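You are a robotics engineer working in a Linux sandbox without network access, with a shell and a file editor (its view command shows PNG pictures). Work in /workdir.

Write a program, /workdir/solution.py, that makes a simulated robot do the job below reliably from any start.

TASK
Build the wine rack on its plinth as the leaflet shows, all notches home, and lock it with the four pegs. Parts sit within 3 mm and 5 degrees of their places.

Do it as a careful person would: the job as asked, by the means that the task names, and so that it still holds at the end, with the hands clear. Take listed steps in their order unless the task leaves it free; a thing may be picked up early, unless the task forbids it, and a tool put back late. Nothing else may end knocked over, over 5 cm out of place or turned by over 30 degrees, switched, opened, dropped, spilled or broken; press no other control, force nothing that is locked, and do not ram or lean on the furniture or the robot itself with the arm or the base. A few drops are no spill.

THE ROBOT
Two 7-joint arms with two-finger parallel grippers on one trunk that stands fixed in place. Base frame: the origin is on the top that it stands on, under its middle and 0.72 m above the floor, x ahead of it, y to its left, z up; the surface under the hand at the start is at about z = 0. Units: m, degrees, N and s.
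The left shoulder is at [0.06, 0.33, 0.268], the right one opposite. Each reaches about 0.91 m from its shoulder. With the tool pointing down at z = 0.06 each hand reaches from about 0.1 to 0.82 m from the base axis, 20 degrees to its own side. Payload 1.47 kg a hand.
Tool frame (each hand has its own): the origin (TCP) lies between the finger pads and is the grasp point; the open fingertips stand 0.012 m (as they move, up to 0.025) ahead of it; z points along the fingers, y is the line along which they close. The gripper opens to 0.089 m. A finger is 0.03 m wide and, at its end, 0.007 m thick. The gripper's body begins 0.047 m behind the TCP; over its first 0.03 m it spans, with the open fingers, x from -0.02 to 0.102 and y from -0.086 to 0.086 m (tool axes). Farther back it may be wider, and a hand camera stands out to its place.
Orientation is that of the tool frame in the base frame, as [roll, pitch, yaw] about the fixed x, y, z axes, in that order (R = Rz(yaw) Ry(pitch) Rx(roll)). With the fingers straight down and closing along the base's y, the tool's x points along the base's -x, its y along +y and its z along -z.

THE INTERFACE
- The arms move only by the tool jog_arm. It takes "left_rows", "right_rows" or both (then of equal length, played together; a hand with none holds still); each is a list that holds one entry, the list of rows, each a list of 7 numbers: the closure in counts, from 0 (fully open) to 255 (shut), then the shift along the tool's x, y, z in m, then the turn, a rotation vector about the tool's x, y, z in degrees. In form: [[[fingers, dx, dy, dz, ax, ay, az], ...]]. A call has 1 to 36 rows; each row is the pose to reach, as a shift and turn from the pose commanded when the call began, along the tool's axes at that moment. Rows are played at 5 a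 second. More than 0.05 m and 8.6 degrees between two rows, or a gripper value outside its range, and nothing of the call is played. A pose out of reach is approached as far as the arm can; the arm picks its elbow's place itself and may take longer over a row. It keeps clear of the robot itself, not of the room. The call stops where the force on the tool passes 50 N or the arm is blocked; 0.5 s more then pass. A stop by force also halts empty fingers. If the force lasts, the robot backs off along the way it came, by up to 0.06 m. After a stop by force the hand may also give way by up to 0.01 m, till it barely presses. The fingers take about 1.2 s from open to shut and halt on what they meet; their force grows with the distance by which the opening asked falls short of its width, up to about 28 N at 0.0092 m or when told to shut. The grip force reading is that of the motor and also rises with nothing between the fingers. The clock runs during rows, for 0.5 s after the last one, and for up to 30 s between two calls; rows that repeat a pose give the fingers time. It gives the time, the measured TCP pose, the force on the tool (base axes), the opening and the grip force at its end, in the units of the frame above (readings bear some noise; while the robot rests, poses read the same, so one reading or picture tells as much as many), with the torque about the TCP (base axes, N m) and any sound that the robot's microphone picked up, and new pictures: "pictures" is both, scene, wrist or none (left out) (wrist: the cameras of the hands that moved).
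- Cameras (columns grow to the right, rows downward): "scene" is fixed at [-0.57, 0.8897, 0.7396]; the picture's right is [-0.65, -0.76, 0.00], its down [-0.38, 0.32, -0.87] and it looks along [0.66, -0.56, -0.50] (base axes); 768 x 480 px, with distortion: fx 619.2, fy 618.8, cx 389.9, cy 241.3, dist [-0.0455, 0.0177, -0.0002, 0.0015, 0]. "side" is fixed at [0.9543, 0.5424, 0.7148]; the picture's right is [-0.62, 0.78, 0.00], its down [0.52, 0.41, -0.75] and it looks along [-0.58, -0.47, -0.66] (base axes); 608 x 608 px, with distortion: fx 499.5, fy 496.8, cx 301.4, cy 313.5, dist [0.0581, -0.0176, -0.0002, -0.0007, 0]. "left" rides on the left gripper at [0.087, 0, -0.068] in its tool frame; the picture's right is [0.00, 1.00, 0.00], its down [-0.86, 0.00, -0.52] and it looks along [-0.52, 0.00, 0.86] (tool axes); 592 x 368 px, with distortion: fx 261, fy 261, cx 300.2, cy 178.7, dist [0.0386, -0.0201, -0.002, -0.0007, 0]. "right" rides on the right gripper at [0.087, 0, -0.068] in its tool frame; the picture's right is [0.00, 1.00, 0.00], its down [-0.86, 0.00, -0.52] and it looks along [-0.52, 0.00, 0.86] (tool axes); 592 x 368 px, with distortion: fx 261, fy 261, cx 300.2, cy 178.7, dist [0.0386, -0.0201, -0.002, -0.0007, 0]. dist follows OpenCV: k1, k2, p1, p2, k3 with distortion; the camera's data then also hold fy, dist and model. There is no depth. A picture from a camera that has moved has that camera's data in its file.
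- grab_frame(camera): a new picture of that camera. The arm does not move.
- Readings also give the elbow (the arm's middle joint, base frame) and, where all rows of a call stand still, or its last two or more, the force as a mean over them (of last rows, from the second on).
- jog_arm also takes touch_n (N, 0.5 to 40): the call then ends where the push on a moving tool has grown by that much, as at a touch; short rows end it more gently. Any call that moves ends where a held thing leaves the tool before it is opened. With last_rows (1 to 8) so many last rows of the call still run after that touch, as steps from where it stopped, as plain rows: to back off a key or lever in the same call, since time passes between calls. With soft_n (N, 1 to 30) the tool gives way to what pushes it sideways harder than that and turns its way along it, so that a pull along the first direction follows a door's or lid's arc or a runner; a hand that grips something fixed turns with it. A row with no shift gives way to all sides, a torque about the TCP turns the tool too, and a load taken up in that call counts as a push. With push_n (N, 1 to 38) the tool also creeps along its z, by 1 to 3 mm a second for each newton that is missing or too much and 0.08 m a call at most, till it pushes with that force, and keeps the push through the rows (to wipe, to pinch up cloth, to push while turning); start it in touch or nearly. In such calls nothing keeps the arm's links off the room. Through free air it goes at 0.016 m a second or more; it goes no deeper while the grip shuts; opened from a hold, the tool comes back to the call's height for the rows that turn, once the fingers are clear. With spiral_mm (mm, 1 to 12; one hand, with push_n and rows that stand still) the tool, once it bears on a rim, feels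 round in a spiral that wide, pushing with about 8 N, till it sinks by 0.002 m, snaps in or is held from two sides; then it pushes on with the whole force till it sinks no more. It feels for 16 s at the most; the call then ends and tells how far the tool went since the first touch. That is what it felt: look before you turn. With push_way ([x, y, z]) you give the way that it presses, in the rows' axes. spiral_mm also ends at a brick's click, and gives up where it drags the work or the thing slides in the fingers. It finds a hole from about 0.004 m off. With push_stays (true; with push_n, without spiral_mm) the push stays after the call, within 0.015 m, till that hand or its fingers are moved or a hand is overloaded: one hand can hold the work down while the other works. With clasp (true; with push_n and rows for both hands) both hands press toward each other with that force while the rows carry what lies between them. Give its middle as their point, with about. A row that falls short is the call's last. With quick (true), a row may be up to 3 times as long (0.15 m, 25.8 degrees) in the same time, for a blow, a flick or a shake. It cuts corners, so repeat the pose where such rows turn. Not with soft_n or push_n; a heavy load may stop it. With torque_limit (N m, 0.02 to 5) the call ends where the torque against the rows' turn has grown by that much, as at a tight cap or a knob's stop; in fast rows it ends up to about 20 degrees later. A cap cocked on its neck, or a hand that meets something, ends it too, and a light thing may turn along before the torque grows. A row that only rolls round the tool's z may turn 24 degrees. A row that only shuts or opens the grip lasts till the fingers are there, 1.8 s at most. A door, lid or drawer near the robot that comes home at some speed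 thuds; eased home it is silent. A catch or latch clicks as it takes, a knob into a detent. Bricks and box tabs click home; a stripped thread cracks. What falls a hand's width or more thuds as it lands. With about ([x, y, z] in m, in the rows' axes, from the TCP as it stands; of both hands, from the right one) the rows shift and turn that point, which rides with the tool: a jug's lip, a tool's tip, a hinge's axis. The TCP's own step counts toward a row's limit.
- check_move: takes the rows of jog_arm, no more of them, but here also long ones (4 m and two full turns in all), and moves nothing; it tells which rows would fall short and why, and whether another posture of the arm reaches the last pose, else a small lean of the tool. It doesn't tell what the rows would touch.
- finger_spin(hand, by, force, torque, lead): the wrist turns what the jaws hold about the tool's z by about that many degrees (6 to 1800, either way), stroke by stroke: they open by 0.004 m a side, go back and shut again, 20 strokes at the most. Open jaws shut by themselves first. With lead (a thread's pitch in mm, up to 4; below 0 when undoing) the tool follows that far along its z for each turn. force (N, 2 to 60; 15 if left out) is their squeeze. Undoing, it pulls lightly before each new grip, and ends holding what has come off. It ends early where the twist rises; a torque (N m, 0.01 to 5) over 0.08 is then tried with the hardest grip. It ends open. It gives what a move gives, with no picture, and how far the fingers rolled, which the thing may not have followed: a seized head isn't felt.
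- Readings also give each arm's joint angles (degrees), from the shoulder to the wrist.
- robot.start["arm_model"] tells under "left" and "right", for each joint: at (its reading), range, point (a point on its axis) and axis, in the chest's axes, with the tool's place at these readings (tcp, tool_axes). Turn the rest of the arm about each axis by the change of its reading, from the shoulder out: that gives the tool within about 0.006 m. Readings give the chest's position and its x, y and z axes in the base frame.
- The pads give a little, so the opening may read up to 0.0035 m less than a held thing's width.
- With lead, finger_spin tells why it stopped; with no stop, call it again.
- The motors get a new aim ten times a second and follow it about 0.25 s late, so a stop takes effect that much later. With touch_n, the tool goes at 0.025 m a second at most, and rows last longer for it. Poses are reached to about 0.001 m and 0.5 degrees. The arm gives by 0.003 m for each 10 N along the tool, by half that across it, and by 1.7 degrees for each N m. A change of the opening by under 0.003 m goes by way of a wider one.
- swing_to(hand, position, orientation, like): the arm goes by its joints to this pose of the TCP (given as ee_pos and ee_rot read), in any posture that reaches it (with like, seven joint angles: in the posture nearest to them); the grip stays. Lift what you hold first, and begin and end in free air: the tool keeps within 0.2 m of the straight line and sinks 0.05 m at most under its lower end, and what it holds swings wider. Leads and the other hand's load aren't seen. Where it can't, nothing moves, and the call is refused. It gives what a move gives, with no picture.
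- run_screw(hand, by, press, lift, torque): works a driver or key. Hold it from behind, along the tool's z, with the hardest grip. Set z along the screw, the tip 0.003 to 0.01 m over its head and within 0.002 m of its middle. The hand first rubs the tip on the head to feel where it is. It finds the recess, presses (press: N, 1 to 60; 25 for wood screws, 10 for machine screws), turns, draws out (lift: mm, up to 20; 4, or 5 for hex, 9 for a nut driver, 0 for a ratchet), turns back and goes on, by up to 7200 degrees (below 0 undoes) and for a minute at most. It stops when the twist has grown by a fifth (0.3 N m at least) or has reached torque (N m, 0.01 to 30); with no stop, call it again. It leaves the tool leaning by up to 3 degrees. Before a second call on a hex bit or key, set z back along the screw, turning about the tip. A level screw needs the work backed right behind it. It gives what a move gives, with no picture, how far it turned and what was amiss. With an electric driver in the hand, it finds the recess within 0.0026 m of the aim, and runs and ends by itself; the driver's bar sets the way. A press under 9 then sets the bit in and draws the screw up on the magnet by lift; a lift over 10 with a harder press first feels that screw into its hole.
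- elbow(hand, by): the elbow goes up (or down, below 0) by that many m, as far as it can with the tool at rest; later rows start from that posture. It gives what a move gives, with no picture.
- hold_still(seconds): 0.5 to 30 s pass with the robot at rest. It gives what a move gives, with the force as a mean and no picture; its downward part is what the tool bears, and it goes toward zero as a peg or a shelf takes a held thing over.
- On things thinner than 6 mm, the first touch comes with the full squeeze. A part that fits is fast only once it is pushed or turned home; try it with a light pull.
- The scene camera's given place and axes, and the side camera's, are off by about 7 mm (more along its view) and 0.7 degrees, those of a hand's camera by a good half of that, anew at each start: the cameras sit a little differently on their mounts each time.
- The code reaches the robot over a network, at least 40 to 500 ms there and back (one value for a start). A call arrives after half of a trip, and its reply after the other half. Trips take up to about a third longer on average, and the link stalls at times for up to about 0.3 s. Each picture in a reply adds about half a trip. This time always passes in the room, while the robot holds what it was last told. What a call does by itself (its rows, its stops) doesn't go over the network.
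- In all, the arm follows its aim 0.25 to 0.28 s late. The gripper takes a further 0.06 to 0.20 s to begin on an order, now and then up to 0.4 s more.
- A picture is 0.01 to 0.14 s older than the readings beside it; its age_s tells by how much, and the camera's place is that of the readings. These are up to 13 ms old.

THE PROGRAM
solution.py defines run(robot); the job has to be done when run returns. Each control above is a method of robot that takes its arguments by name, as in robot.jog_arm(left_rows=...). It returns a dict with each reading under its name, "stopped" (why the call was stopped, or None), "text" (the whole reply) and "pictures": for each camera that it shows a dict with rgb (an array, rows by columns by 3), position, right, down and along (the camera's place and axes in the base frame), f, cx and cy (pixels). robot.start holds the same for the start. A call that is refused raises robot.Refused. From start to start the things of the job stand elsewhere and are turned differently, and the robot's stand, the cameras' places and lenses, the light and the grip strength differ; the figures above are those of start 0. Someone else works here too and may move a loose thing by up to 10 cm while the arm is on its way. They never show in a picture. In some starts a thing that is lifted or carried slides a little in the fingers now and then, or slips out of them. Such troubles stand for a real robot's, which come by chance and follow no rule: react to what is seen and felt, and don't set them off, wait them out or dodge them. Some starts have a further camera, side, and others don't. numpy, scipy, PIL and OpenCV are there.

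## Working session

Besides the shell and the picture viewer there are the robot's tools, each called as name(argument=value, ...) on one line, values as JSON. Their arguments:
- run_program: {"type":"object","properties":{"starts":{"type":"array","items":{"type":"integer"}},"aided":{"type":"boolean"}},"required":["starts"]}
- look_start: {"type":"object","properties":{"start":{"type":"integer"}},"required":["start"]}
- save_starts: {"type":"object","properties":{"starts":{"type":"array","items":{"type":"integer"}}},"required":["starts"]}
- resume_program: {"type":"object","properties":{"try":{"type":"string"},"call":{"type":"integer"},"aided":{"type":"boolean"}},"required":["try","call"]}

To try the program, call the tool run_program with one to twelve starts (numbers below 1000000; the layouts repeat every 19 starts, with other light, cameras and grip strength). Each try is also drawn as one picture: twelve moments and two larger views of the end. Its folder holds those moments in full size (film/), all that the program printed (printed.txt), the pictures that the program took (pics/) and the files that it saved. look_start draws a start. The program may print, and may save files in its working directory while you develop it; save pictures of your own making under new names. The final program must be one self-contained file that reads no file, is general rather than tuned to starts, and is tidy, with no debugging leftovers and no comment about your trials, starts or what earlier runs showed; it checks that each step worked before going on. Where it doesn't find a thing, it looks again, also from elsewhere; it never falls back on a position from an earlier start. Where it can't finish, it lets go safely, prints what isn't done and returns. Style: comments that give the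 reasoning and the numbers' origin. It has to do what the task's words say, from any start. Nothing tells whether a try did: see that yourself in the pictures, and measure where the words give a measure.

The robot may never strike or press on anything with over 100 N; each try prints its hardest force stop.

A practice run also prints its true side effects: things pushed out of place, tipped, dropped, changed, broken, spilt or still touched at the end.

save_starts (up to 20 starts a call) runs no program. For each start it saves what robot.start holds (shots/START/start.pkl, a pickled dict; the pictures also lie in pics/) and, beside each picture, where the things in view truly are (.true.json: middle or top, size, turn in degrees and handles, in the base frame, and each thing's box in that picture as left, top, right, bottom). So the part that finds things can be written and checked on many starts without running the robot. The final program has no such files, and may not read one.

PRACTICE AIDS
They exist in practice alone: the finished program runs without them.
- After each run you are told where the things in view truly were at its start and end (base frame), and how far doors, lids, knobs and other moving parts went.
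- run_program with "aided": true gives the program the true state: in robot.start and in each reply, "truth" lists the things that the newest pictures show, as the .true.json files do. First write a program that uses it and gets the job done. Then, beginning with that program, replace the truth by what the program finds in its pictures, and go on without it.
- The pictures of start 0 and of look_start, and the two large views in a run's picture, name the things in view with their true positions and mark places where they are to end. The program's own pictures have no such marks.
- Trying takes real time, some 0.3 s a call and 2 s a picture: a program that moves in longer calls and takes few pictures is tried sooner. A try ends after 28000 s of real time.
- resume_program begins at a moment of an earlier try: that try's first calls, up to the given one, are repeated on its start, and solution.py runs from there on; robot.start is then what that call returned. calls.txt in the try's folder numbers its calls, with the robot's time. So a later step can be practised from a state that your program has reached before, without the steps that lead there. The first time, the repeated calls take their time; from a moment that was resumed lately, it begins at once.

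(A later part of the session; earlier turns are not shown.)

```bash
cd /workdir; ls -la . src dev runs | head -100; wc -l src/*.py dev/*.py
```

```text
.:
total 116
drwxr-xr-x  9 agent agent  4096 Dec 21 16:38 .
drwxr-xr-x 22 root  root   4096 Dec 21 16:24 ..
drwxr-xr-x  2 agent agent  4096 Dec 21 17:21 dev
-rw-r--r--  1 agent agent   810 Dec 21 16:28 dumptruth.py
drwxr-xr-x  2 agent agent  4096 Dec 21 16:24 pics
drwxr-xr-x 17 agent agent  4096 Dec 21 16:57 runs
drwxr-xr-x 27 agent agent  4096 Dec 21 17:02 shots
-rw-r--r--  1 agent agent 69953 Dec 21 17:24 solution.py
drwxr-xr-x  2 agent agent  4096 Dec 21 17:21 src
drwxr-xr-x  3 agent agent  4096 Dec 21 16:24 start0
drwxr-xr-x  3 agent agent  4096 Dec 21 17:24 v

dev:
total 140
drwxr-xr-x 2 agent agent  4096 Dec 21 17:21 .
drwxr-xr-x 9 agent agent  4096 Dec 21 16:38 ..
-rw-r--r-- 1 agent agent  1972 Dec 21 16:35 ba0.py
-rw-r--r-- 1 agent agent  1583 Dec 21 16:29 base0.py
-rw-r--r-- 1 agent agent  2171 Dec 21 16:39 base1.py
-rwxr-xr-x 1 agent agent   163 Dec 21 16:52 build.sh
-rw-r--r-- 1 agent agent  2042 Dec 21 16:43 cal.py
-rw-r--r-- 1 agent agent   293 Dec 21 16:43 cal0.pkl
-rw-r--r-- 1 agent agent  1813 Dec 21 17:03 cal6.pkl
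-rw-r--r-- 1 agent agent   320 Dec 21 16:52 draw.py
-rw-r--r-- 1 agent agent  4005 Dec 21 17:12 fit0.pkl
-rw-r--r-- 1 agent agent 67830 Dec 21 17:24 k.py
-rw-r--r-- 1 agent agent  1315 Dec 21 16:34 kin0.py
-rw-r--r-- 1 agent agent  1450 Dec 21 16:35 ortho.py
-rw-r--r-- 1 agent agent   612 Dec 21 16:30 sheet.py
-rw-r--r-- 1 agent agent  5261 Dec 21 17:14 tr.py
-rw-r--r-- 1 agent agent  1723 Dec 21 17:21 x_common.py
-rw-r--r-- 1 agent agent   400 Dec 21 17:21 x_survey.py

runs:
total 68
drwxr-xr-x 17 agent agent 4096 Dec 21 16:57 .
drwxr-xr-x  9 agent agent 4096 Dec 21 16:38 ..
drwxr-xr-x  4 agent agent 4096 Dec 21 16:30 002_start0
drwxr-xr-x  4 agent agent 4096 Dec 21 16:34 003_start0
drwxr-xr-x  4 agent agent 4096 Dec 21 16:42 004_start0
drwxr-xr-x  4 agent agent 4096 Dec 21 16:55 005_start0
drwxr-xr-x  4 agent agent 4096 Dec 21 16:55 005_start18
drwxr-xr-x  4 agent agent 4096 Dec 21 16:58 006_start0
drwxr-xr-x  4 agent agent 4096 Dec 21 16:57 006_start1
drwxr-xr-x  4 agent agent 4096 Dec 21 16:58 006_start2
drwxr-xr-x  4 agent agent 4096 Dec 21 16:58 006_start3
drwxr-xr-x  4 agent agent 4096 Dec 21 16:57 006_start4
drwxr-xr-x  4 agent agent 4096 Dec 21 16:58 006_start5
drwxr-xr-x  4 agent agent 4096 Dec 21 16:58 006_start6
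drwxr-xr-x  4 agent agent 4096 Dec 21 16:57 006_start7
drwxr-xr-x  4 agent agent 4096 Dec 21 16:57 006_start8
drwxr-xr-x  4 agent agent 4096 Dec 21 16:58 006_start9

src:
total 92
drwxr-xr-x 2 agent agent  4096 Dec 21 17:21 .
drwxr-xr-x 9 agent agent  4096 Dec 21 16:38 ..
-rw-r--r-- 1 agent agent  1778 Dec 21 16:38 10_math.py
-rw-r--r-- 1 agent agent  4798 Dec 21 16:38 20_kin.py
-rw-r--r-- 1 agent agent 10914 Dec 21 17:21 30_shapes.py
-rw-r--r-- 1 agent agent 16094 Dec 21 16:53 40_motion.py
-rw-r--r-- 1 agent agent 16497 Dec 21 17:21 50_sight.py
-rw-r--r-- 1 agent agent  8396 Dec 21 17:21 55_find.py
-rw-r--r-- 1 agent agent  9353 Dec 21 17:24 60_watch.py
    76 src/10_math.py
    90 src/20_kin.py
   201 src/30_shapes.py
   307 src/40_motion.py
   291 src/50_sight.py
   140 src/55_find.py
   165 src/60_watch.py
    38 dev/ba0.py
    27 dev/base0.py
    33 dev/base1.py
    34 dev/cal.py
     8 dev/draw.py
  1270 dev/k.py
    22 dev/kin0.py
    21 dev/ortho.py
    11 dev/sheet.py
    89 dev/tr.py
    34 dev/x_common.py
     8 dev/x_survey.py
  2865 total
```

```bash
cd /workdir; cat src/0*.py src/10_math.py src/20_kin.py src/30_shapes.py
```

```text
import itertools
import math

import cv2
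import numpy as np
from scipy.spatial.transform import Rotation

X, Y, Z = np.eye(3)
HANDS = ("left", "right")


# ---------------------------------------------------------------- poses
# A pose is a 4 x 4 matrix; lengths are in metres, angles in degrees unless a name says otherwise.

def pose(position=(0, 0, 0), rotation=np.eye(3)):
    t = np.eye(4)
    t[:3, :3], t[:3, 3] = rotation, position
    return t


def shift(x=0.0, y=0.0, z=0.0):
    return pose((x, y, z))


def turn(axis, degrees):
    return pose(rotation=cv2.Rodrigues(np.asarray(axis, float) * math.radians(degrees))[0])


def twist(v):
    """The pose for a small motion: v holds a shift and a rotation vector in radians."""
    return pose(v[:3], cv2.Rodrigues(np.array(v[3:], float))[0])


def untwist(t):
    return np.r_[t[:3, 3], Rotation.from_matrix(t[:3, :3]).as_rotvec()]


def inverse(t):
    return pose(-t[:3, :3].T @ t[:3, 3], t[:3, :3].T)


def apply(t, points):
    return np.asarray(points, float) @ t[:3, :3].T + t[:3, 3]


def unit(v):
    return v / np.maximum(np.linalg.norm(v, axis=-1, keepdims=True), 1e-12)


def flat(x, y, z, yaw):
    return shift(x, y, z) @ turn(Z, yaw)


def yaw_of(t):
    return math.degrees(math.atan2(t[1, 0], t[0, 0]))


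def wrap(degrees, period=360.0):
    return (degrees + period / 2) % period - period / 2


def apart(a, b):
    """Distance and angle between two poses."""
    v = untwist(inverse(a) @ b)
    return np.linalg.norm(v[:3]), math.degrees(np.linalg.norm(v[3:]))


def blend(a, b, share):
    return a @ twist(untwist(inverse(a) @ b) * share)


def other(hand):
    return HANDS[1 - HANDS.index(hand)]


DOWN = pose(rotation=np.diag([1.0, -1.0, -1.0]))  # fingers straight down, hand camera toward +x


# ---------------------------------------------------------------- kinematics

def spin(axis, radians):
    """Rotation matrices about one axis for an array of angles."""
    k = np.cross(np.eye(3), axis)
    a = np.asarray(radians)[..., None, None]
    return np.eye(3) + np.sin(a) * k + (1 - np.cos(a)) * (k @ k)


class Arm:
    """One arm's geometry, taken from arm_model and turned back to all joints at zero (stretched upward).

    The robot's own solver lets the elbow drift on long turns, so postures are chosen here, always with
    the elbow in the upright plane through the shoulder (third joint at zero)."""

    def __init__(self, model, chest):
        self.limits = np.array(model["range"], float)
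        t, axes, points = chest, [], []
        for at, point, axis in zip(model["at"], model["point"], model["axis"]):
            axes.append(np.round(t[:3, :3] @ axis))  # at zero each axis lies along one of the base's
            points.append(apply(t, point))
            t = t @ shift(*point) @ turn(unit(np.array(axis)), -at) @ inverse(shift(*point))
        self.axes, self.points = np.array(axes), np.array(points)
        self.tool = pose(apply(t, model["tcp"]), np.round(t[:3, :3] @ np.array(model["tool_axes"]).T))
        self.shoulder = self.points[1]
        self.upper, self.fore = self.points[3] - self.points[1], self.points[5] - self.points[3]
        self.offset, _, self.length = self.tool[:3, 3] - self.points[5]

    def links(self, q):
        """For postures (n, 7): how each link has moved from its place at zero, (n, 7, 4, 4)."""
        q = np.radians(np.atleast_2d(q))
        out, t = np.zeros((len(q), 7, 4, 4)), np.eye(4)
        for j in range(7):
            step = np.tile(np.eye(4), (len(q), 1, 1))
            step[:, :3, :3] = spin(self.axes[j], q[:, j])
            step[:, :3, 3] = self.points[j] - step[:, :3, :3] @ self.points[j]
            out[:, j] = t = t @ step
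        return out

    def forward(self, q):
        return self.links(q)[:, 6] @ self.tool

    def _reach(self, wrist):
        """First, second and fourth joint (radians) for wrist centres, and the cosine of the elbow's bend."""
        d = wrist - self.shoulder
        a, b = np.linalg.norm(self.upper), np.linalg.norm(self.fore)
        lean_a, lean_b = math.atan2(self.upper[0], self.upper[2]), math.atan2(self.fore[0], self.fore[2])
        cosine = ((d ** 2).sum(-1) - a * a - b * b) / (2 * a * b)
        bend = np.arccos(np.clip(cosine, -1, 1))
        lift = np.arctan2(np.hypot(d[..., 0], d[..., 1]), d[..., 2])
        lift = lift - np.arctan2(b * np.sin(bend), a + b * np.cos(bend))
        return np.arctan2(d[..., 1], d[..., 0]), lift - lean_a, bend + lean_a - lean_b, cosine

    def postures(self, tool):
        """All postures for a tool pose that keep clear of joint ends and singular places.

        The wrist centre lies on a circle round the tool's axis; it is right where the forearm lies in
        the plane of that axis and the centre, which a scan round the circle finds."""
        r, z = tool[:3, :3], tool[:3, 2]

        def trial(angle):
            out = np.cos(angle)[:, None] * r[:, 0] + np.sin(angle)[:, None] * r[:, 1]
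            q1, q2, q4, cosine = self._reach(tool[:3, 3] - self.length * z - self.offset * out)
            forearm = np.c_[np.sin(q2 + q4) * np.cos(q1), np.sin(q2 + q4) * np.sin(q1), np.cos(q2 + q4)]
            across = np.cos(angle)[:, None] * r[:, 1] - np.sin(angle)[:, None] * r[:, 0]
            return (forearm * across).sum(1), q1, q2, q4, cosine, forearm, out, across

        angle = np.linspace(-np.pi, np.pi, 121) + 1e-4
        miss = trial(angle)[0]
        i = np.flatnonzero(miss[:-1] * miss[1:] < 0)
        angle = angle[i] + (angle[1] - angle[0]) * miss[i] / (miss[i] - miss[i + 1])
        miss, q1, q2, q4, cosine, forearm, out, across = trial(angle)
        level = np.c_[-np.sin(q1), np.cos(q1), 0 * q1]
        q5 = np.arctan2((np.cross(level, across) * forearm).sum(1), (level * across).sum(1))
        q6 = np.arctan2(-(forearm * out).sum(1), forearm @ z)
        q7 = math.atan2(self.tool[1, 0], self.tool[0, 0]) + angle
        q = np.degrees(np.c_[q1, q2, 0 * q1, q4, q5, q6, -q7]) * self.axes.sum(1)
        q[:, 6] = wrap(q[:, 6])
        good = (cosine < 0.965) & (cosine > -1) & (abs(miss) < 0.01) & (abs(q[:, 5]) > 12)  # elbow bent by 15
        good &= ((q > self.limits[:, 0] + 6) & (q < self.limits[:, 1] - 6)).all(1)
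        return q[good]

    def posture(self, tool, near=None):
        """The posture nearest to another, else the one with the least rolled forearm; None out of reach."""
        found = self.postures(tool)
        if not len(found):
            return None
        return found[np.argmin(abs(found[:, 4]) if near is None else abs(found - near).sum(1))]


# ---------------------------------------------------------------- the things
# All sizes were measured in rectified close-ups from the hand cameras. A wooden part has x along it, y across
# its thickness and z up, with the origin in the middle of its lower side.

THICK = 0.014
NOTCH_WIDTH, NOTCH_DEPTH = 0.0146, 0.010
RAIL_SPAN, SIDE_SPAN = 0.148, 0.065  # from the middle to the notches, on a rail and on the short parts
PLINTH_TOP, GROOVE_FLOOR = 0.021, 0.014
HOLDER_FLOOR = 0.006
PEG_SHAFT, PEG_HEAD, PEG_RADIUS = 0.040, 0.014, 0.009
LEAFLET_UP = np.array([0, 0.5, 0.866])


def line_marks(a, b, face, other_face, step):
    """Marks along a straight edge: rows of point, direction and the normals of the two faces that meet there."""
    a, b = np.array(a, float), np.array(b, float)
    count = max(2, round(np.linalg.norm(b - a) / step))
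    return [np.r_[a + (b - a) * (i + 0.7) / (count + 0.4), unit(b - a), face, other_face] for i in range(count)]


def prism_marks(outline, y0, y1, step):
    """Marks on the edges of an outline in x and z (counter-clockwise) that is drawn out from y0 to y1."""
    corners = np.array([(x, 0.0, z) for x, z in outline])
    normals = np.cross(Y, unit(np.roll(corners, -1, 0) - corners))
    marks = []
    for a, b, normal, before in zip(corners, np.roll(corners, -1, 0), normals, np.roll(normals, 1, 0)):
        marks += line_marks(a + y0 * Y, b + y0 * Y, normal, -Y, step)
        marks += line_marks(a + y1 * Y, b + y1 * Y, normal, Y, step)
        if normal @ before < 0.9:  # a real corner, not a facet of a curve
            marks += line_marks(a + y0 * Y, a + y1 * Y, normal, before, min(step, (y1 - y0) / 3))
    return marks


def box_marks(box, step):
    x0, x1, y0, y1, z0, z1 = box
    return prism_marks([(x0, z0), (x1, z0), (x1, z1), (x0, z1)], y0, y1, step)


def hole_marks(x, y, z, radius=0.004):
    outward = [np.array([math.cos(a), math.sin(a), 0]) for a in np.arange(8) * np.pi / 4]
    return [np.r_[np.array([x, y, z]) + radius * d, np.cross(Z, d), Z, -d] for d in outward]


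class Shape:
    """A kind of thing: its colour, marks on its edges for the cameras, and boxes that fill it."""

    def __init__(self, name, colour, marks, boxes):
        self.name, self.colour, self.marks = name, colour, np.array(marks)
        self.boxes = np.array(boxes, float).reshape(-1, 3, 2)
        self.low, self.high = self.boxes[..., 0].min(0), self.boxes[..., 1].max(0)
        self.middle, self.bounds = (self.low + self.high) / 2, np.c_[self.low, self.high]

    def marks_from(self, eye):
        return self.marks[(((eye - self.marks[:, :3])[:, None] * self.marks[:, 6:].reshape(-1, 2, 3)).sum(2) > 0).any(1)]

    def distance(self, points):
        """Distance of points in the shape's own frame from it, below zero inside."""
        over = np.maximum(self.boxes[..., 0] - points[..., None, :], points[..., None, :] - self.boxes[..., 1])
        return (np.linalg.norm(np.maximum(over, 0), axis=-1) + np.minimum(over.max(-1), 0)).min(-1)

    def balls(self):
        """Balls (x, y, z, radius) that stand for the part while it is carried."""
        xs = np.linspace(self.low[0] + 0.006, self.high[0] - 0.006, round(self.high[0] / 0.009))
        zs = np.linspace(0.006, self.high[2] - 0.006, round(self.high[2] / 0.02) + 1)
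        points = np.array([(x, 0, z) for x in xs for z in zs])
        points = points[self.distance(points) < 0]
        return np.c_[points, np.full(len(points), THICK / 2)]


class Peg(Shape):
    """Round about z, with the origin under the head and the tip toward -z."""

    def __init__(self):
        self.outline = np.array([(0.0024, -0.039), (0.0036, -0.030), (0.0036, 0.0), (PEG_RADIUS, 0.0),
                                 (PEG_RADIUS, 0.0115), (0.0065, PEG_HEAD)])
        super().__init__("peg", "yellow", [], [(-0.003, 0.003, -0.003, 0.003, -PEG_SHAFT, 0),
                                               (-0.0075, 0.0075, -0.0075, 0.0075, 0, PEG_HEAD)])

    def marks_from(self, eye):
        """A round thing's outline moves with the eye: two lines along shaft and head, and the rims."""
        toward = unit(eye * (1, 1, 0))
        side, marks = np.cross(Z, toward), []
        for (r0, z0), (r1, z1) in self.outline[:5].reshape(-1, 2)[[[0, 1], [1, 2], [3, 4]]]:
            for s in (side, -side):
                marks += line_marks(r0 * s + z0 * Z, r1 * s + z1 * Z, toward, unit(s - 0.5 * toward), 0.003)
        for (radius, z), end in ((self.outline[3], -Z), (self.outline[5], Z), ((0.002, -PEG_SHAFT), -Z)):
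            for angle in np.radians((-50, -25, 0, 25, 50) if radius > 0.005 else (-20, 0, 20)):
                d = (toward * math.cos(angle) + side * math.sin(angle)) * (-1 if (eye - z * Z) @ end > 0 else 1)
                marks.append(np.r_[radius * d + z * Z, np.cross(Z, d), end, d])
        return np.array(marks)

    def balls(self):
        return np.array([(0, 0, 0.007, 0.009)] + [(0, 0, z, 0.0037) for z in np.linspace(-0.036, -0.004, 6)])


def wooden_part(name, colour, half, height, span, below, above, bevel=False, scallops=(), holes=False):
    """A board of the kit, from its half length and height and what is cut into it."""
    a, b = span - NOTCH_WIDTH / 2, span + NOTCH_WIDTH / 2
    lower = [(a, 0), (a, NOTCH_DEPTH), (b, NOTCH_DEPTH), (b, 0)] if below else []
    upper = [(b, height), (b, height - NOTCH_DEPTH), (a, height - NOTCH_DEPTH), (a, height)] if above else []
    end = [(half, 0), (half, height - 0.010), (half - 0.0118, height)] if bevel else [(half, 0), (half, height)]
    right = lower + end + upper
    radius, rim = 0.0408, 0.0353  # a scallop is 70.6 mm wide and 20.3 mm deep
    arcs = [(c + x, height - 0.0203 + radius - math.sqrt(radius ** 2 - x * x))
            for c in scallops for x in np.linspace(rim, -rim, 7)]
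    marks = prism_marks(right + arcs + [(-x, z) for x, z in right[::-1]], -THICK / 2, THICK / 2, 0.008)
    web = (NOTCH_DEPTH * below, height - NOTCH_DEPTH * above)
    pieces = [(-a, a, 0, height - 0.020 * bool(scallops))]
    for s in (-1, 1):
        pieces += [(*sorted((s * a, s * b)), *web), (*sorted((s * b, s * half)), 0, height - 0.005 * bevel)]
        if scallops:
            pieces += [(*sorted((s * x0, s * x1)), 0, z) for x0, x1, z in
                       ((0.0353, 0.0538, height), (0.025, 0.064, 0.032), (0.1244, a, height), (0.114, a, 0.032))]
        if holes:
            marks += hole_marks(s * span, 0, web[1])
    return Shape(name, colour, marks, [(x0, x1, -THICK / 2, THICK / 2, z0, z1) for x0, x1, z0, z1 in pieces])


def plinth_shape():
    """x runs along the rails. The grooves are 15 x 181 mm."""
    marks = box_marks((-0.178, 0.178, -0.104, 0.104, 0, PLINTH_TOP), 0.012)
    boxes = [(-0.178, 0.178, -0.104, 0.104, 0, GROOVE_FLOOR), (-0.1404, 0.1404, -0.104, 0.104, 0, PLINTH_TOP)]
    for s in (-1, 1):
        boxes += [(*sorted((s * 0.1556, s * 0.178)), -0.104, 0.104, 0, PLINTH_TOP),
                  (-0.178, 0.178, *sorted((s * 0.0906, s * 0.104)), 0, PLINTH_TOP)]
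        for t in (-1, 1):
            x, y = s * RAIL_SPAN, t * 0.0906
            marks += line_marks((x - 0.0076, y, PLINTH_TOP), (x + 0.0076, y, PLINTH_TOP), Z, -t * Y, 0.005)
    return Shape("plinth", "yellow", marks, boxes)


def leaflet_shape():
    """A 423 x 305 mm board that leans back (toward +y) at 60 degrees from its lower edge, on a foot."""
    up = LEAFLET_UP
    face, half, top = np.cross(X, up), 0.2115 * X, 0.305 * up
    marks = line_marks(-half, half, face, -up, 0.02) + line_marks(top - half, top + half, face, up, 0.02)
    marks += line_marks(half, top + half, face, X, 0.02) + line_marks(-half, top - half, face, -X, 0.02)
    boxes = [(-0.212, 0.212, z * 0.577, 0.192 - 0.13 * z, z, z + 0.0102) for z in np.arange(26) * 0.0102]
    return Shape("leaflet", "white", marks, boxes)


def bench_shape():
    """The table (1.30 x 0.78 m) with the wall at its +x end and the 0.15 m partition along its +y side.

    Behind the partition there is another table, whose things are lower than it."""
    marks = line_marks((-0.65, -0.391, 0), (0.65, -0.391, 0), Z, -Y, 0.04)
    marks += line_marks((-0.65, 0.391, 0), (0.65, 0.391, 0), Z, Y, 0.04)
    marks += line_marks((-0.65, -0.391, 0), (-0.65, 0.391, 0), Z, -X, 0.04)
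    marks += line_marks((0.65, -0.391, 0), (0.65, 0.391, 0), Z, X, 0.04)
    return Shape("bench", "table", marks, [(-0.65, 0.65, -0.391, 0.391, -0.2, 0), (-0.65, 0.66, 0.391, 0.41, 0, 0.15),
                                           (0.68, 1.0, -2, 2, -0.2, 2), (-0.65, 0.66, 0.41, 1.0, -0.2, 0.0)])


def holder_shape(name, slots, pitch, lug_at, lug_top):
    """A plate with two rows of lugs (16 mm wide, at y = +-lug_at) between which parts stand."""
    half, side = (slots - 1) * pitch / 2 + 0.016, lug_at + 0.008
    boxes = [(-half, half, -side, side, 0, HOLDER_FLOOR)]
    walls = [-half] + [(i - (slots - 1) / 2) * pitch + s * 0.0082 for i in range(slots) for s in (-1, 1)] + [half]
    boxes += [(x0, x1, y - 0.008, y + 0.008, HOLDER_FLOOR, lug_top)
              for x0, x1 in zip(walls[::2], walls[1::2]) for y in (-lug_at, lug_at)]
    marks = box_marks(boxes[0], 0.015) + [m for b in boxes[1:] for m in box_marks(b, 0.02) if m[2] > lug_top - 1e-6]
    return Shape(name, "grey", marks, boxes)


RUNNER = wooden_part("runner", "red", 0.090, 0.030, SIDE_SPAN, False, True)
PANEL = wooden_part("side panel", "red", 0.090, 0.106, SIDE_SPAN, True, True)
BAR = wooden_part("top bar", "brown", 0.090, 0.034, SIDE_SPAN, True, False, bevel=True, holes=True)
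RAIL = wooden_part("rail", "yellow", 0.172, 0.044, RAIL_SPAN, True, True, scallops=(0.0891, 0, -0.0891), holes=True)
PEG, PLINTH, LEAFLET, BENCH = Peg(), plinth_shape(), leaflet_shape(), bench_shape()
BLOCK = Shape("peg block", "grey", box_marks((-0.1, 0.1, -0.014, 0.014, 0, 0.032), 0.012),
              [(-0.1, 0.1, -0.014, 0.014, 0, 0.032)])
HOLDERS = (holder_shape("rail holder", 6, 0.042, 0.092, 0.017), holder_shape("bar holder", 4, 0.042, 0.042, 0.014),
           holder_shape("panel holder", 4, 0.052, 0.042, 0.028))
LAYERS = (RUNNER, RAIL, PANEL, RAIL, PANEL, RAIL, BAR)  # steps 2 to 8 of the leaflet, two parts each


class Body:
    """One thing in the room. Once it is built in, it has the plinth as its base and moves with that."""

    def __init__(self, shape, where, base=None):
        self.shape, self.base, self.pose = shape, base, where

    @property
    def pose(self):
        return self.on_base if self.base is None else self.base.pose @ self.on_base

    @pose.setter
    def pose(self, where):
        self.on_base = where if self.base is None else inverse(self.base.pose) @ where

    @property
    def middle(self):
        return apply(self.pose, self.shape.middle)

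    def distance(self, points):
        return self.shape.distance(apply(inverse(self.pose), points))

    def __str__(self):
        return "%s at (%.3f, %.3f, %.3f)" % (self.shape.name, *self.middle)cat: 'src/0*.py': No such file or directory
```

```bash
cd /workdir; cat src/40_motion.py
```

```text
# ---------------------------------------------------------------- the robot's own shape, as balls (x, y, z, radius)

OPEN = 0.0888
# The camera mast between the arms: foot, bracket and the pole that leans backward.
MAST = np.array([(0, 0, z, 0.062) for z in (0, 0.04)] + [(x, 0, 0.10, 0.042) for x in np.arange(-0.1, 0.07, 0.03)]
                + [(-0.26 * (z - 0.12), 0, z, 0.03) for z in np.arange(0.14, 0.8, 0.035)])


def tip_ahead(gap):
    """How far the fingertips stand ahead of the TCP: each swings on a 55 mm link, upright at an 18 mm gap."""
    return math.sqrt(0.055 ** 2 - (gap / 2 - 0.009) ** 2) - 0.0299


def counts_for(gap):
    return float(np.clip(255 * (1 - gap / 0.089), 0, 255))


def finger_boxes(gap):
    """Pads (7 mm thick), their backs (13 mm) and the knuckles, in the tool's frame."""
    tip, g = tip_ahead(gap), gap / 2
    sizes = ((0.016, g, g + 0.007, tip - 0.040, tip), (0.010, g, g + 0.013, tip - 0.040, tip - 0.011),
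             (0.015, g + 0.002, g + 0.018, tip - 0.070, tip - 0.037), (0.009, g + 0.01, g + 0.036, tip - 0.07, tip - 0.046))
    return np.array([[(-x, x), sorted((s * y0, s * y1)), (z0, z1)] for x, y0, y1, z0, z1 in sizes for s in (-1, 1)])


def hand_balls(gap):
    tip, g = tip_ahead(gap), gap / 2
    balls = [(0.092, 0, -0.083, 0.024), (0.06, 0, -0.105, 0.014), (-0.045, 0, -0.09, 0.023), (-0.045, 0, -0.11, 0.023)]
    for s in (-1, 1):
        balls += [(x, s * (g + 0.0035), tip - back, 0.0035) for x in (-0.012, -0.004, 0.004, 0.012)
                  for back in (0.0035, 0.011, 0.02, 0.03)]
        balls += [(x, s * (g + 0.007), tip - back, 0.0065) for x in (-0.004, 0.004) for back in (0.016, 0.026, 0.036)]
        balls += [(x, s * (g + 0.010), tip - back, 0.010) for x in (-0.006, 0.006) for back in (0.047, 0.06)]
        balls += [(0, s * (g + 0.026), tip - 0.058, 0.011), (0, s * (0.042 + 0.6 * g), -0.045, 0.018)]
        balls += [(x, s * y, -0.062, 0.018) for x in (-0.013, 0.013) for y in (0.013, 0.039)]
        balls += [(0, s * 0.021, z, 0.037) for z in (-0.095, -0.135)]
    return np.array(balls)


def arm_balls(arm):
    """Balls on the links at zero, and the link of each. The joint housings bulge to one side by up to 0.13 m."""
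    shoulder, elbow, wrist = arm.points[[1, 3, 5]]
    rows = [(0, shoulder, 0, (0.01, -0.07), 0, 0.058), (1, shoulder, 0, (0, -0.072), 0.065, 0.053),
            (1, shoulder, 0, (0, -0.06), 0.125, 0.053), (1, shoulder, 0, (0,), 0.185, 0.050),
            (2, shoulder, 0.015, (0,), 0.24, 0.050), (2, elbow, 0, (0.01, -0.04, -0.08), 0, 0.052),
            (3, elbow, -0.045, (0, -0.07), 0.045, 0.052), (3, elbow, -0.0775, (0, -0.04), 0.095, 0.052),
            (4, wrist, 0, (0,), -0.18, 0.046), (4, wrist, 0, (0.01,), -0.125, 0.046), (4, wrist, 0, (0.035,), -0.065, 0.047),
            (4, wrist, 0, (0, 0.05), 0, 0.047), (5, wrist, -0.04, (0,), 0, 0.046), (5, wrist, -0.076, (0,), -0.01, 0.05),
            (5, wrist, -0.076, (0,), 0.04, 0.045), (5, wrist, -0.076, (0,), 0.085, 0.05)]
    balls = np.array([(link, *(origin + (x, y, z)), r) for link, origin, x, ys, z, r in rows for y in ys])
    return balls[:, 1:], balls[:, 0].astype(int)


def column_balls(arm):
    """The column under a shoulder, with its flange and the plugs behind it."""
    x, y, _ = arm.shoulder
    return np.array([(x, y, z, 0.052) for z in np.arange(0.02, 0.24, 0.035)] + [(x - 0.07, y, 0.02, 0.03)]
                    + [(x + 0.052 * math.cos(a), y + 0.052 * math.sin(a), 0, 0.013) for a in np.arange(0, 6.2, 0.35)])


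def between_balls(centres, radii, balls):
    """Least gap of each set of balls (n, m, 3) from fixed balls."""
    square = (centres ** 2).sum(-1)[..., None] + (balls[:, :3] ** 2).sum(-1) - 2 * centres @ balls[:, :3].T
    return (np.sqrt(np.maximum(square, 0)) - radii[:, None] - balls[:, 3]).min((1, 2))


class Trouble(Exception):
    """A step did not work; the text says what was seen or felt."""


class Mover:
    """Moves the arms through a room of known bodies without touching them."""

    ROOM = 0.022  # kept free on the way: the balls' fit, the bodies' places and the arm's lag are each good to 7 mm

    def __init__(self, robot):
        self.robot, self.last = robot, robot.start
        chest = pose(robot.start["chest position"], np.round(robot.start["chest axes"]).T)
        self.arms = {h: Arm(robot.start["arm_model"][h], chest) for h in HANDS}
        self.arm_balls = {h: arm_balls(self.arms[h]) for h in HANDS}
        self.fixed = np.vstack([MAST] + [column_balls(arm) for arm in self.arms.values()])
        self.aim = {h: self.tool(h) for h in HANDS}  # the commanded pose, from which rows are counted
        self.counts = {h: counts_for(self.gap(h)) for h in HANDS}
        self.held = {h: None for h in HANDS}  # (body, its pose in the tool's frame)
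        self.bodies = []
        self.random = np.random.default_rng(0)

    # ---- readings

    def tool(self, hand):
        rotation = Rotation.from_euler("xyz", self.last[hand + "_ee_rot"], degrees=True).as_matrix()
        return pose(self.last[hand + "_ee_pos"], rotation)

    def joints(self, hand):
        return np.array(self.last[hand + "_joint angles"], float)

    def gap(self, hand):
        return float(self.last[hand + "_finger_gap"])

    def force(self, hand):
        return np.array(self.last[hand + "_wrist_force"], float)

    # ---- clearance

    def balls(self, hand, postures, gap=None, load=None):
        """Centres (n, m, 3) and radii of an arm's balls, with the hand and its load; and how many are the arm's."""
        links = self.arms[hand].links(postures)
        on_arm, link = self.arm_balls[hand]
        on_tool = hand_balls(self.gap(hand) if gap is None else gap)
        if load is not None:
            carried = load[0].shape.balls()
            on_tool = np.vstack([on_tool, np.c_[apply(load[1], carried[:, :3]), carried[:, 3]]])
        tools = links[:, 6] @ self.arms[hand].tool
        centres = [np.einsum("nmij,mj->nmi", links[:, link, :3, :3], on_arm[:, :3]) + links[..., :3, 3][:, link],
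                   on_tool[:, :3] @ tools[:, :3, :3].transpose(0, 2, 1) + tools[:, None, :3, 3]]
        return np.concatenate(centres, 1), np.r_[on_arm[:, 3], on_tool[:, 3]], len(on_arm)

    def balls_now(self, hand):
        centres, radii, _ = self.balls(hand, self.joints(hand), load=self.held[hand])
        return np.c_[centres[0], radii]

    def clearance(self, hand, postures, gap=None, load=None, skip=(), bodies=None, idle=False):
        """For each posture the least gap to the bodies, the robot's fixed parts and, with `idle`, the other arm.

        Gaps over 40 mm all count as 40 mm."""
        centres, radii, on_arm = self.balls(hand, postures, gap, load)
        link = self.arm_balls[hand][1]
        least = np.full(len(centres), 0.04)
        for body in self.bodies if bodies is None else bodies:
            if body in skip or any(h and body is h[0] for h in (load, *self.held.values())):
                continue
            local = apply(inverse(body.pose), centres)
            near = np.maximum(body.shape.low - local, local - body.shape.high).max(-1) < radii + 0.04
            if near.any():
                which, ball = np.nonzero(near)
                np.minimum.at(least, which, body.shape.distance(local[near]) - radii[ball])
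        outer = np.r_[link >= 2, np.ones(len(radii) - on_arm, bool)]
        least = np.minimum(least, between_balls(centres[:, outer], radii[outer], self.fixed))
        for own in np.flatnonzero(link <= 1):  # the hand and its load against the arm's own shoulder and upper arm
            gaps = np.linalg.norm(centres[:, on_arm:] - centres[:, own, None], axis=-1) - radii[on_arm:] - radii[own]
            least = np.minimum(least, gaps.min(1))
        if idle:  # 15 mm more, since the robot refuses a way that its own check finds too near
            least = np.minimum(least, between_balls(centres, radii, self.balls_now(other(hand))) - 0.015)
        return least

    # ---- ways by the joints

    @staticmethod
    def steps(a, b):
        """Postures from a to b, about 20 mm apart at the hand."""
        count = int(abs(b - a) @ (0.6, 0.6, 0.5, 0.5, 0.3, 0.3, 0.2) / 1.5) + 2
        return np.linspace(a, b, count)

    def route(self, hand, start, goal, load=None, idle=False, avoid=None):
        """Postures by which to get from one to another with straight joint moves, or None.

        The direct way is tried first, then ways over raised, drawn-in postures, then over random ones."""
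        def gaps(postures):
            found = self.clearance(hand, postures, load=load, idle=idle)
            if avoid is not None:
                found = np.minimum(found, between_balls(*self.balls(hand, postures, load=load)[:2], avoid) - 0.015)
            return found

        ends = gaps(np.array([start, goal]))
        nodes = [start, goal]
        floors = [min(self.ROOM, end - 0.002) for end in ends]  # a tight end may be left, but not made tighter
        known = {}

        def free(i, j):
            if (i, j) not in known:
                way = self.steps(nodes[i], nodes[j])
                along = np.minimum(np.arange(len(way)) / 5, 1)
                need = np.minimum(floors[i] + (self.ROOM - floors[i]) * along, floors[j] + (self.ROOM - floors[j]) * along[::-1])
                known[i, j] = known[j, i] = all((gaps(way[k::4]) >= need[k::4]).all() for k in (2, 0, 1, 3) if k < len(way))
            return known[i, j]

        for attempt in range(4):
            if attempt:
                extra = []
                for share, (lean, bend) in itertools.product((0, 0.5, 1), ((-5, 85), (-25, 115), (-45, 135), (10, 60))):
                    q = start + (goal - start) * share
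                    extra.append([q[0], lean, 0, bend, q[4] * (attempt == 1), 180 - lean - bend, q[6]])
                if attempt > 1:
                    extra = np.array(extra * 2) + self.random.normal(size=(24, 7)) * (25, 12, 0, 12, 10, 20, 50)
                extra = np.clip(extra, self.arms[hand].limits[:, 0] + 8, self.arms[hand].limits[:, 1] - 8)
                extra = extra[gaps(extra) >= self.ROOM]
                nodes += list(extra)
                floors += [self.ROOM] * len(extra)
            for _ in range(40):
                path = self._shortest(np.array(nodes), known)
                if path is None:
                    break
                if all(free(i, j) for i, j in zip(path, path[1:])):
                    return [nodes[i] for i in path]
        return None

    @staticmethod
    def _shortest(nodes, known):
        """The shortest chain from node 0 to node 1 over links that are not known to be blocked."""
        cost = np.linalg.norm((nodes[:, None] - nodes) * (1, 1, 1, 1, 0.5, 0.5, 0.3), axis=-1) + 15
        for (i, j), free in known.items():
            if not free:
                cost[i, j] = np.inf
        total, before = np.r_[0, np.full(len(nodes) - 1, np.inf)], np.zeros(len(nodes), int)
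        for _ in range(5):
            reach = total[:, None] + cost
            better = reach.min(0) < total
            total[better], before[better] = reach.min(0)[better], reach.argmin(0)[better]
        if not np.isfinite(total[1]):
            return None
        path = [1]
        while path[-1]:
            path.append(before[path[-1]])
        return path[::-1]

    def make_way(self, hand, postures, load=None, sight=None):
        """Moves the other arm off the given postures of this one, and off the balls `sight`, if it is near them."""
        idle = other(hand)
        centres, radii, _ = self.balls(hand, postures, load=load)
        big = radii > 0.006
        swept = np.c_[centres[:, big].reshape(-1, 3), np.tile(radii[big], len(centres))]
        swept = swept[np.unique(np.round(swept / 0.025), axis=0, return_index=True)[1]]  # one ball to a 25 mm cell
        if sight is not None:
            swept = np.vstack([swept, sight])

        def room(q):
            return between_balls(*self.balls(idle, q, load=self.held[idle])[:2], swept)

        now = self.joints(idle)
        if room(now)[0] > 0.06:
            return
        rests = np.array([(q1, lean, 0, bend, 0, 180 - lean - bend, np.clip(now[6], -100, 100))
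                          for q1 in range(-110, 111, 20) for lean, bend in ((-40, 125), (-20, 110), (-55, 120), (-25, 75))], float)
        rests = rests[self.clearance(idle, rests, load=self.held[idle]) > 0.03]
        for rest in rests[np.argsort(abs(rests - now).sum(1) / 3000 - np.minimum(room(rests), 0.16))][:6]:
            way = self.route(idle, now, rest, self.held[idle], idle=True)
            if way is not None:
                self.follow(idle, way)
                return

    def go(self, hand, goal, then=(), sight=None):
        """Takes an arm to a posture; the other arm first makes way for that and for the postures in `then`."""
        way = self.route(hand, self.joints(hand), goal, self.held[hand])
        if way is not None:
            postures = np.vstack([self.steps(a, b)[::2] for a, b in zip(way, way[1:])] + [goal, *then])
            self.make_way(hand, postures, self.held[hand], sight)
            if between_balls(*self.balls(hand, postures, load=self.held[hand])[:2], self.balls_now(other(hand))).min() < 0.03:
                way = self.route(hand, self.joints(hand), goal, self.held[hand], idle=True)
        if way is None:
            raise Trouble("no free way for the %s arm" % hand)
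        self.follow(hand, way)

    def follow(self, hand, way):
        for a, b in zip(way, way[1:]):
            self._swing(hand, a, b)

    def _swing(self, hand, a, b):
        """One straight joint move, halved until the tool's arc is well inside what swing_to allows."""
        if abs(a - b).max() < 0.3:
            return
        tools = self.arms[hand].forward(np.linspace(a, b, 9))
        arc = tools[:, :3, 3]
        bulge = np.linalg.norm(arc - np.linspace(arc[0], arc[-1], 9), axis=1).max()
        if bulge > 0.12 or arc[:, 2].min() < arc[[0, -1], 2].min() - 0.03:
            self._swing(hand, a, (a + b) / 2)
            self._swing(hand, (a + b) / 2, b)
            return
        angles = Rotation.from_matrix(tools[-1, :3, :3]).as_euler("xyz", degrees=True)
        try:
            self.last = self.robot.swing_to(hand=hand, position=arc[-1].tolist(), orientation=angles.tolist(), like=b.tolist())
        except self.robot.Refused as refusal:
            raise Trouble("the %s arm's swing was refused: %s" % (hand, refusal))
        self._arrived(hand, tools[-1])
        if self.last["stopped"]:
            raise Trouble("the %s arm's swing stopped: %s" % (hand, self.last["stopped"]))

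    # ---- straight moves of the tool

    def line_postures(self, hand, tools, near=None):
        """Postures that follow tool poses without a jump, or None."""
        out = []
        for tool in tools:
            q = self.arms[hand].posture(tool, out[-1] if out else near)
            if q is None or (out and abs(q - out[-1]).max() > 45):
                return None
            out.append(q)
        return np.array(out)

    def _arrived(self, hand, aim):
        distance, angle = apart(aim, self.tool(hand))
        lost = self.last["stopped"] or distance > 0.015 or angle > 5
        self.aim[hand] = self.tool(hand) if lost else aim

    def line(self, hand, target=None, gap=None, pace=0.03, rest=0, **options):
        """Moves the tool straight to a pose, `pace` metres to a row; returns why the call stopped, or None."""
        target = self.aim[hand] if target is None else target
        if gap is not None:
            self.counts[hand] = counts_for(gap)
        v = untwist(inverse(self.aim[hand]) @ target)
        v[3:] = np.degrees(v[3:])
        count = min(36 - rest, max(1, math.ceil(max(np.linalg.norm(v[:3]) / pace, np.linalg.norm(v[3:]) / 6))))
        rows = [[self.counts[hand], *(v * min(i, count) / count).tolist()] for i in range(1, count + rest + 1)]
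        self.last = self.robot.jog_arm(**{hand + "_rows": [rows]}, **options)
        self._arrived(hand, target)
        return self.last["stopped"]
```

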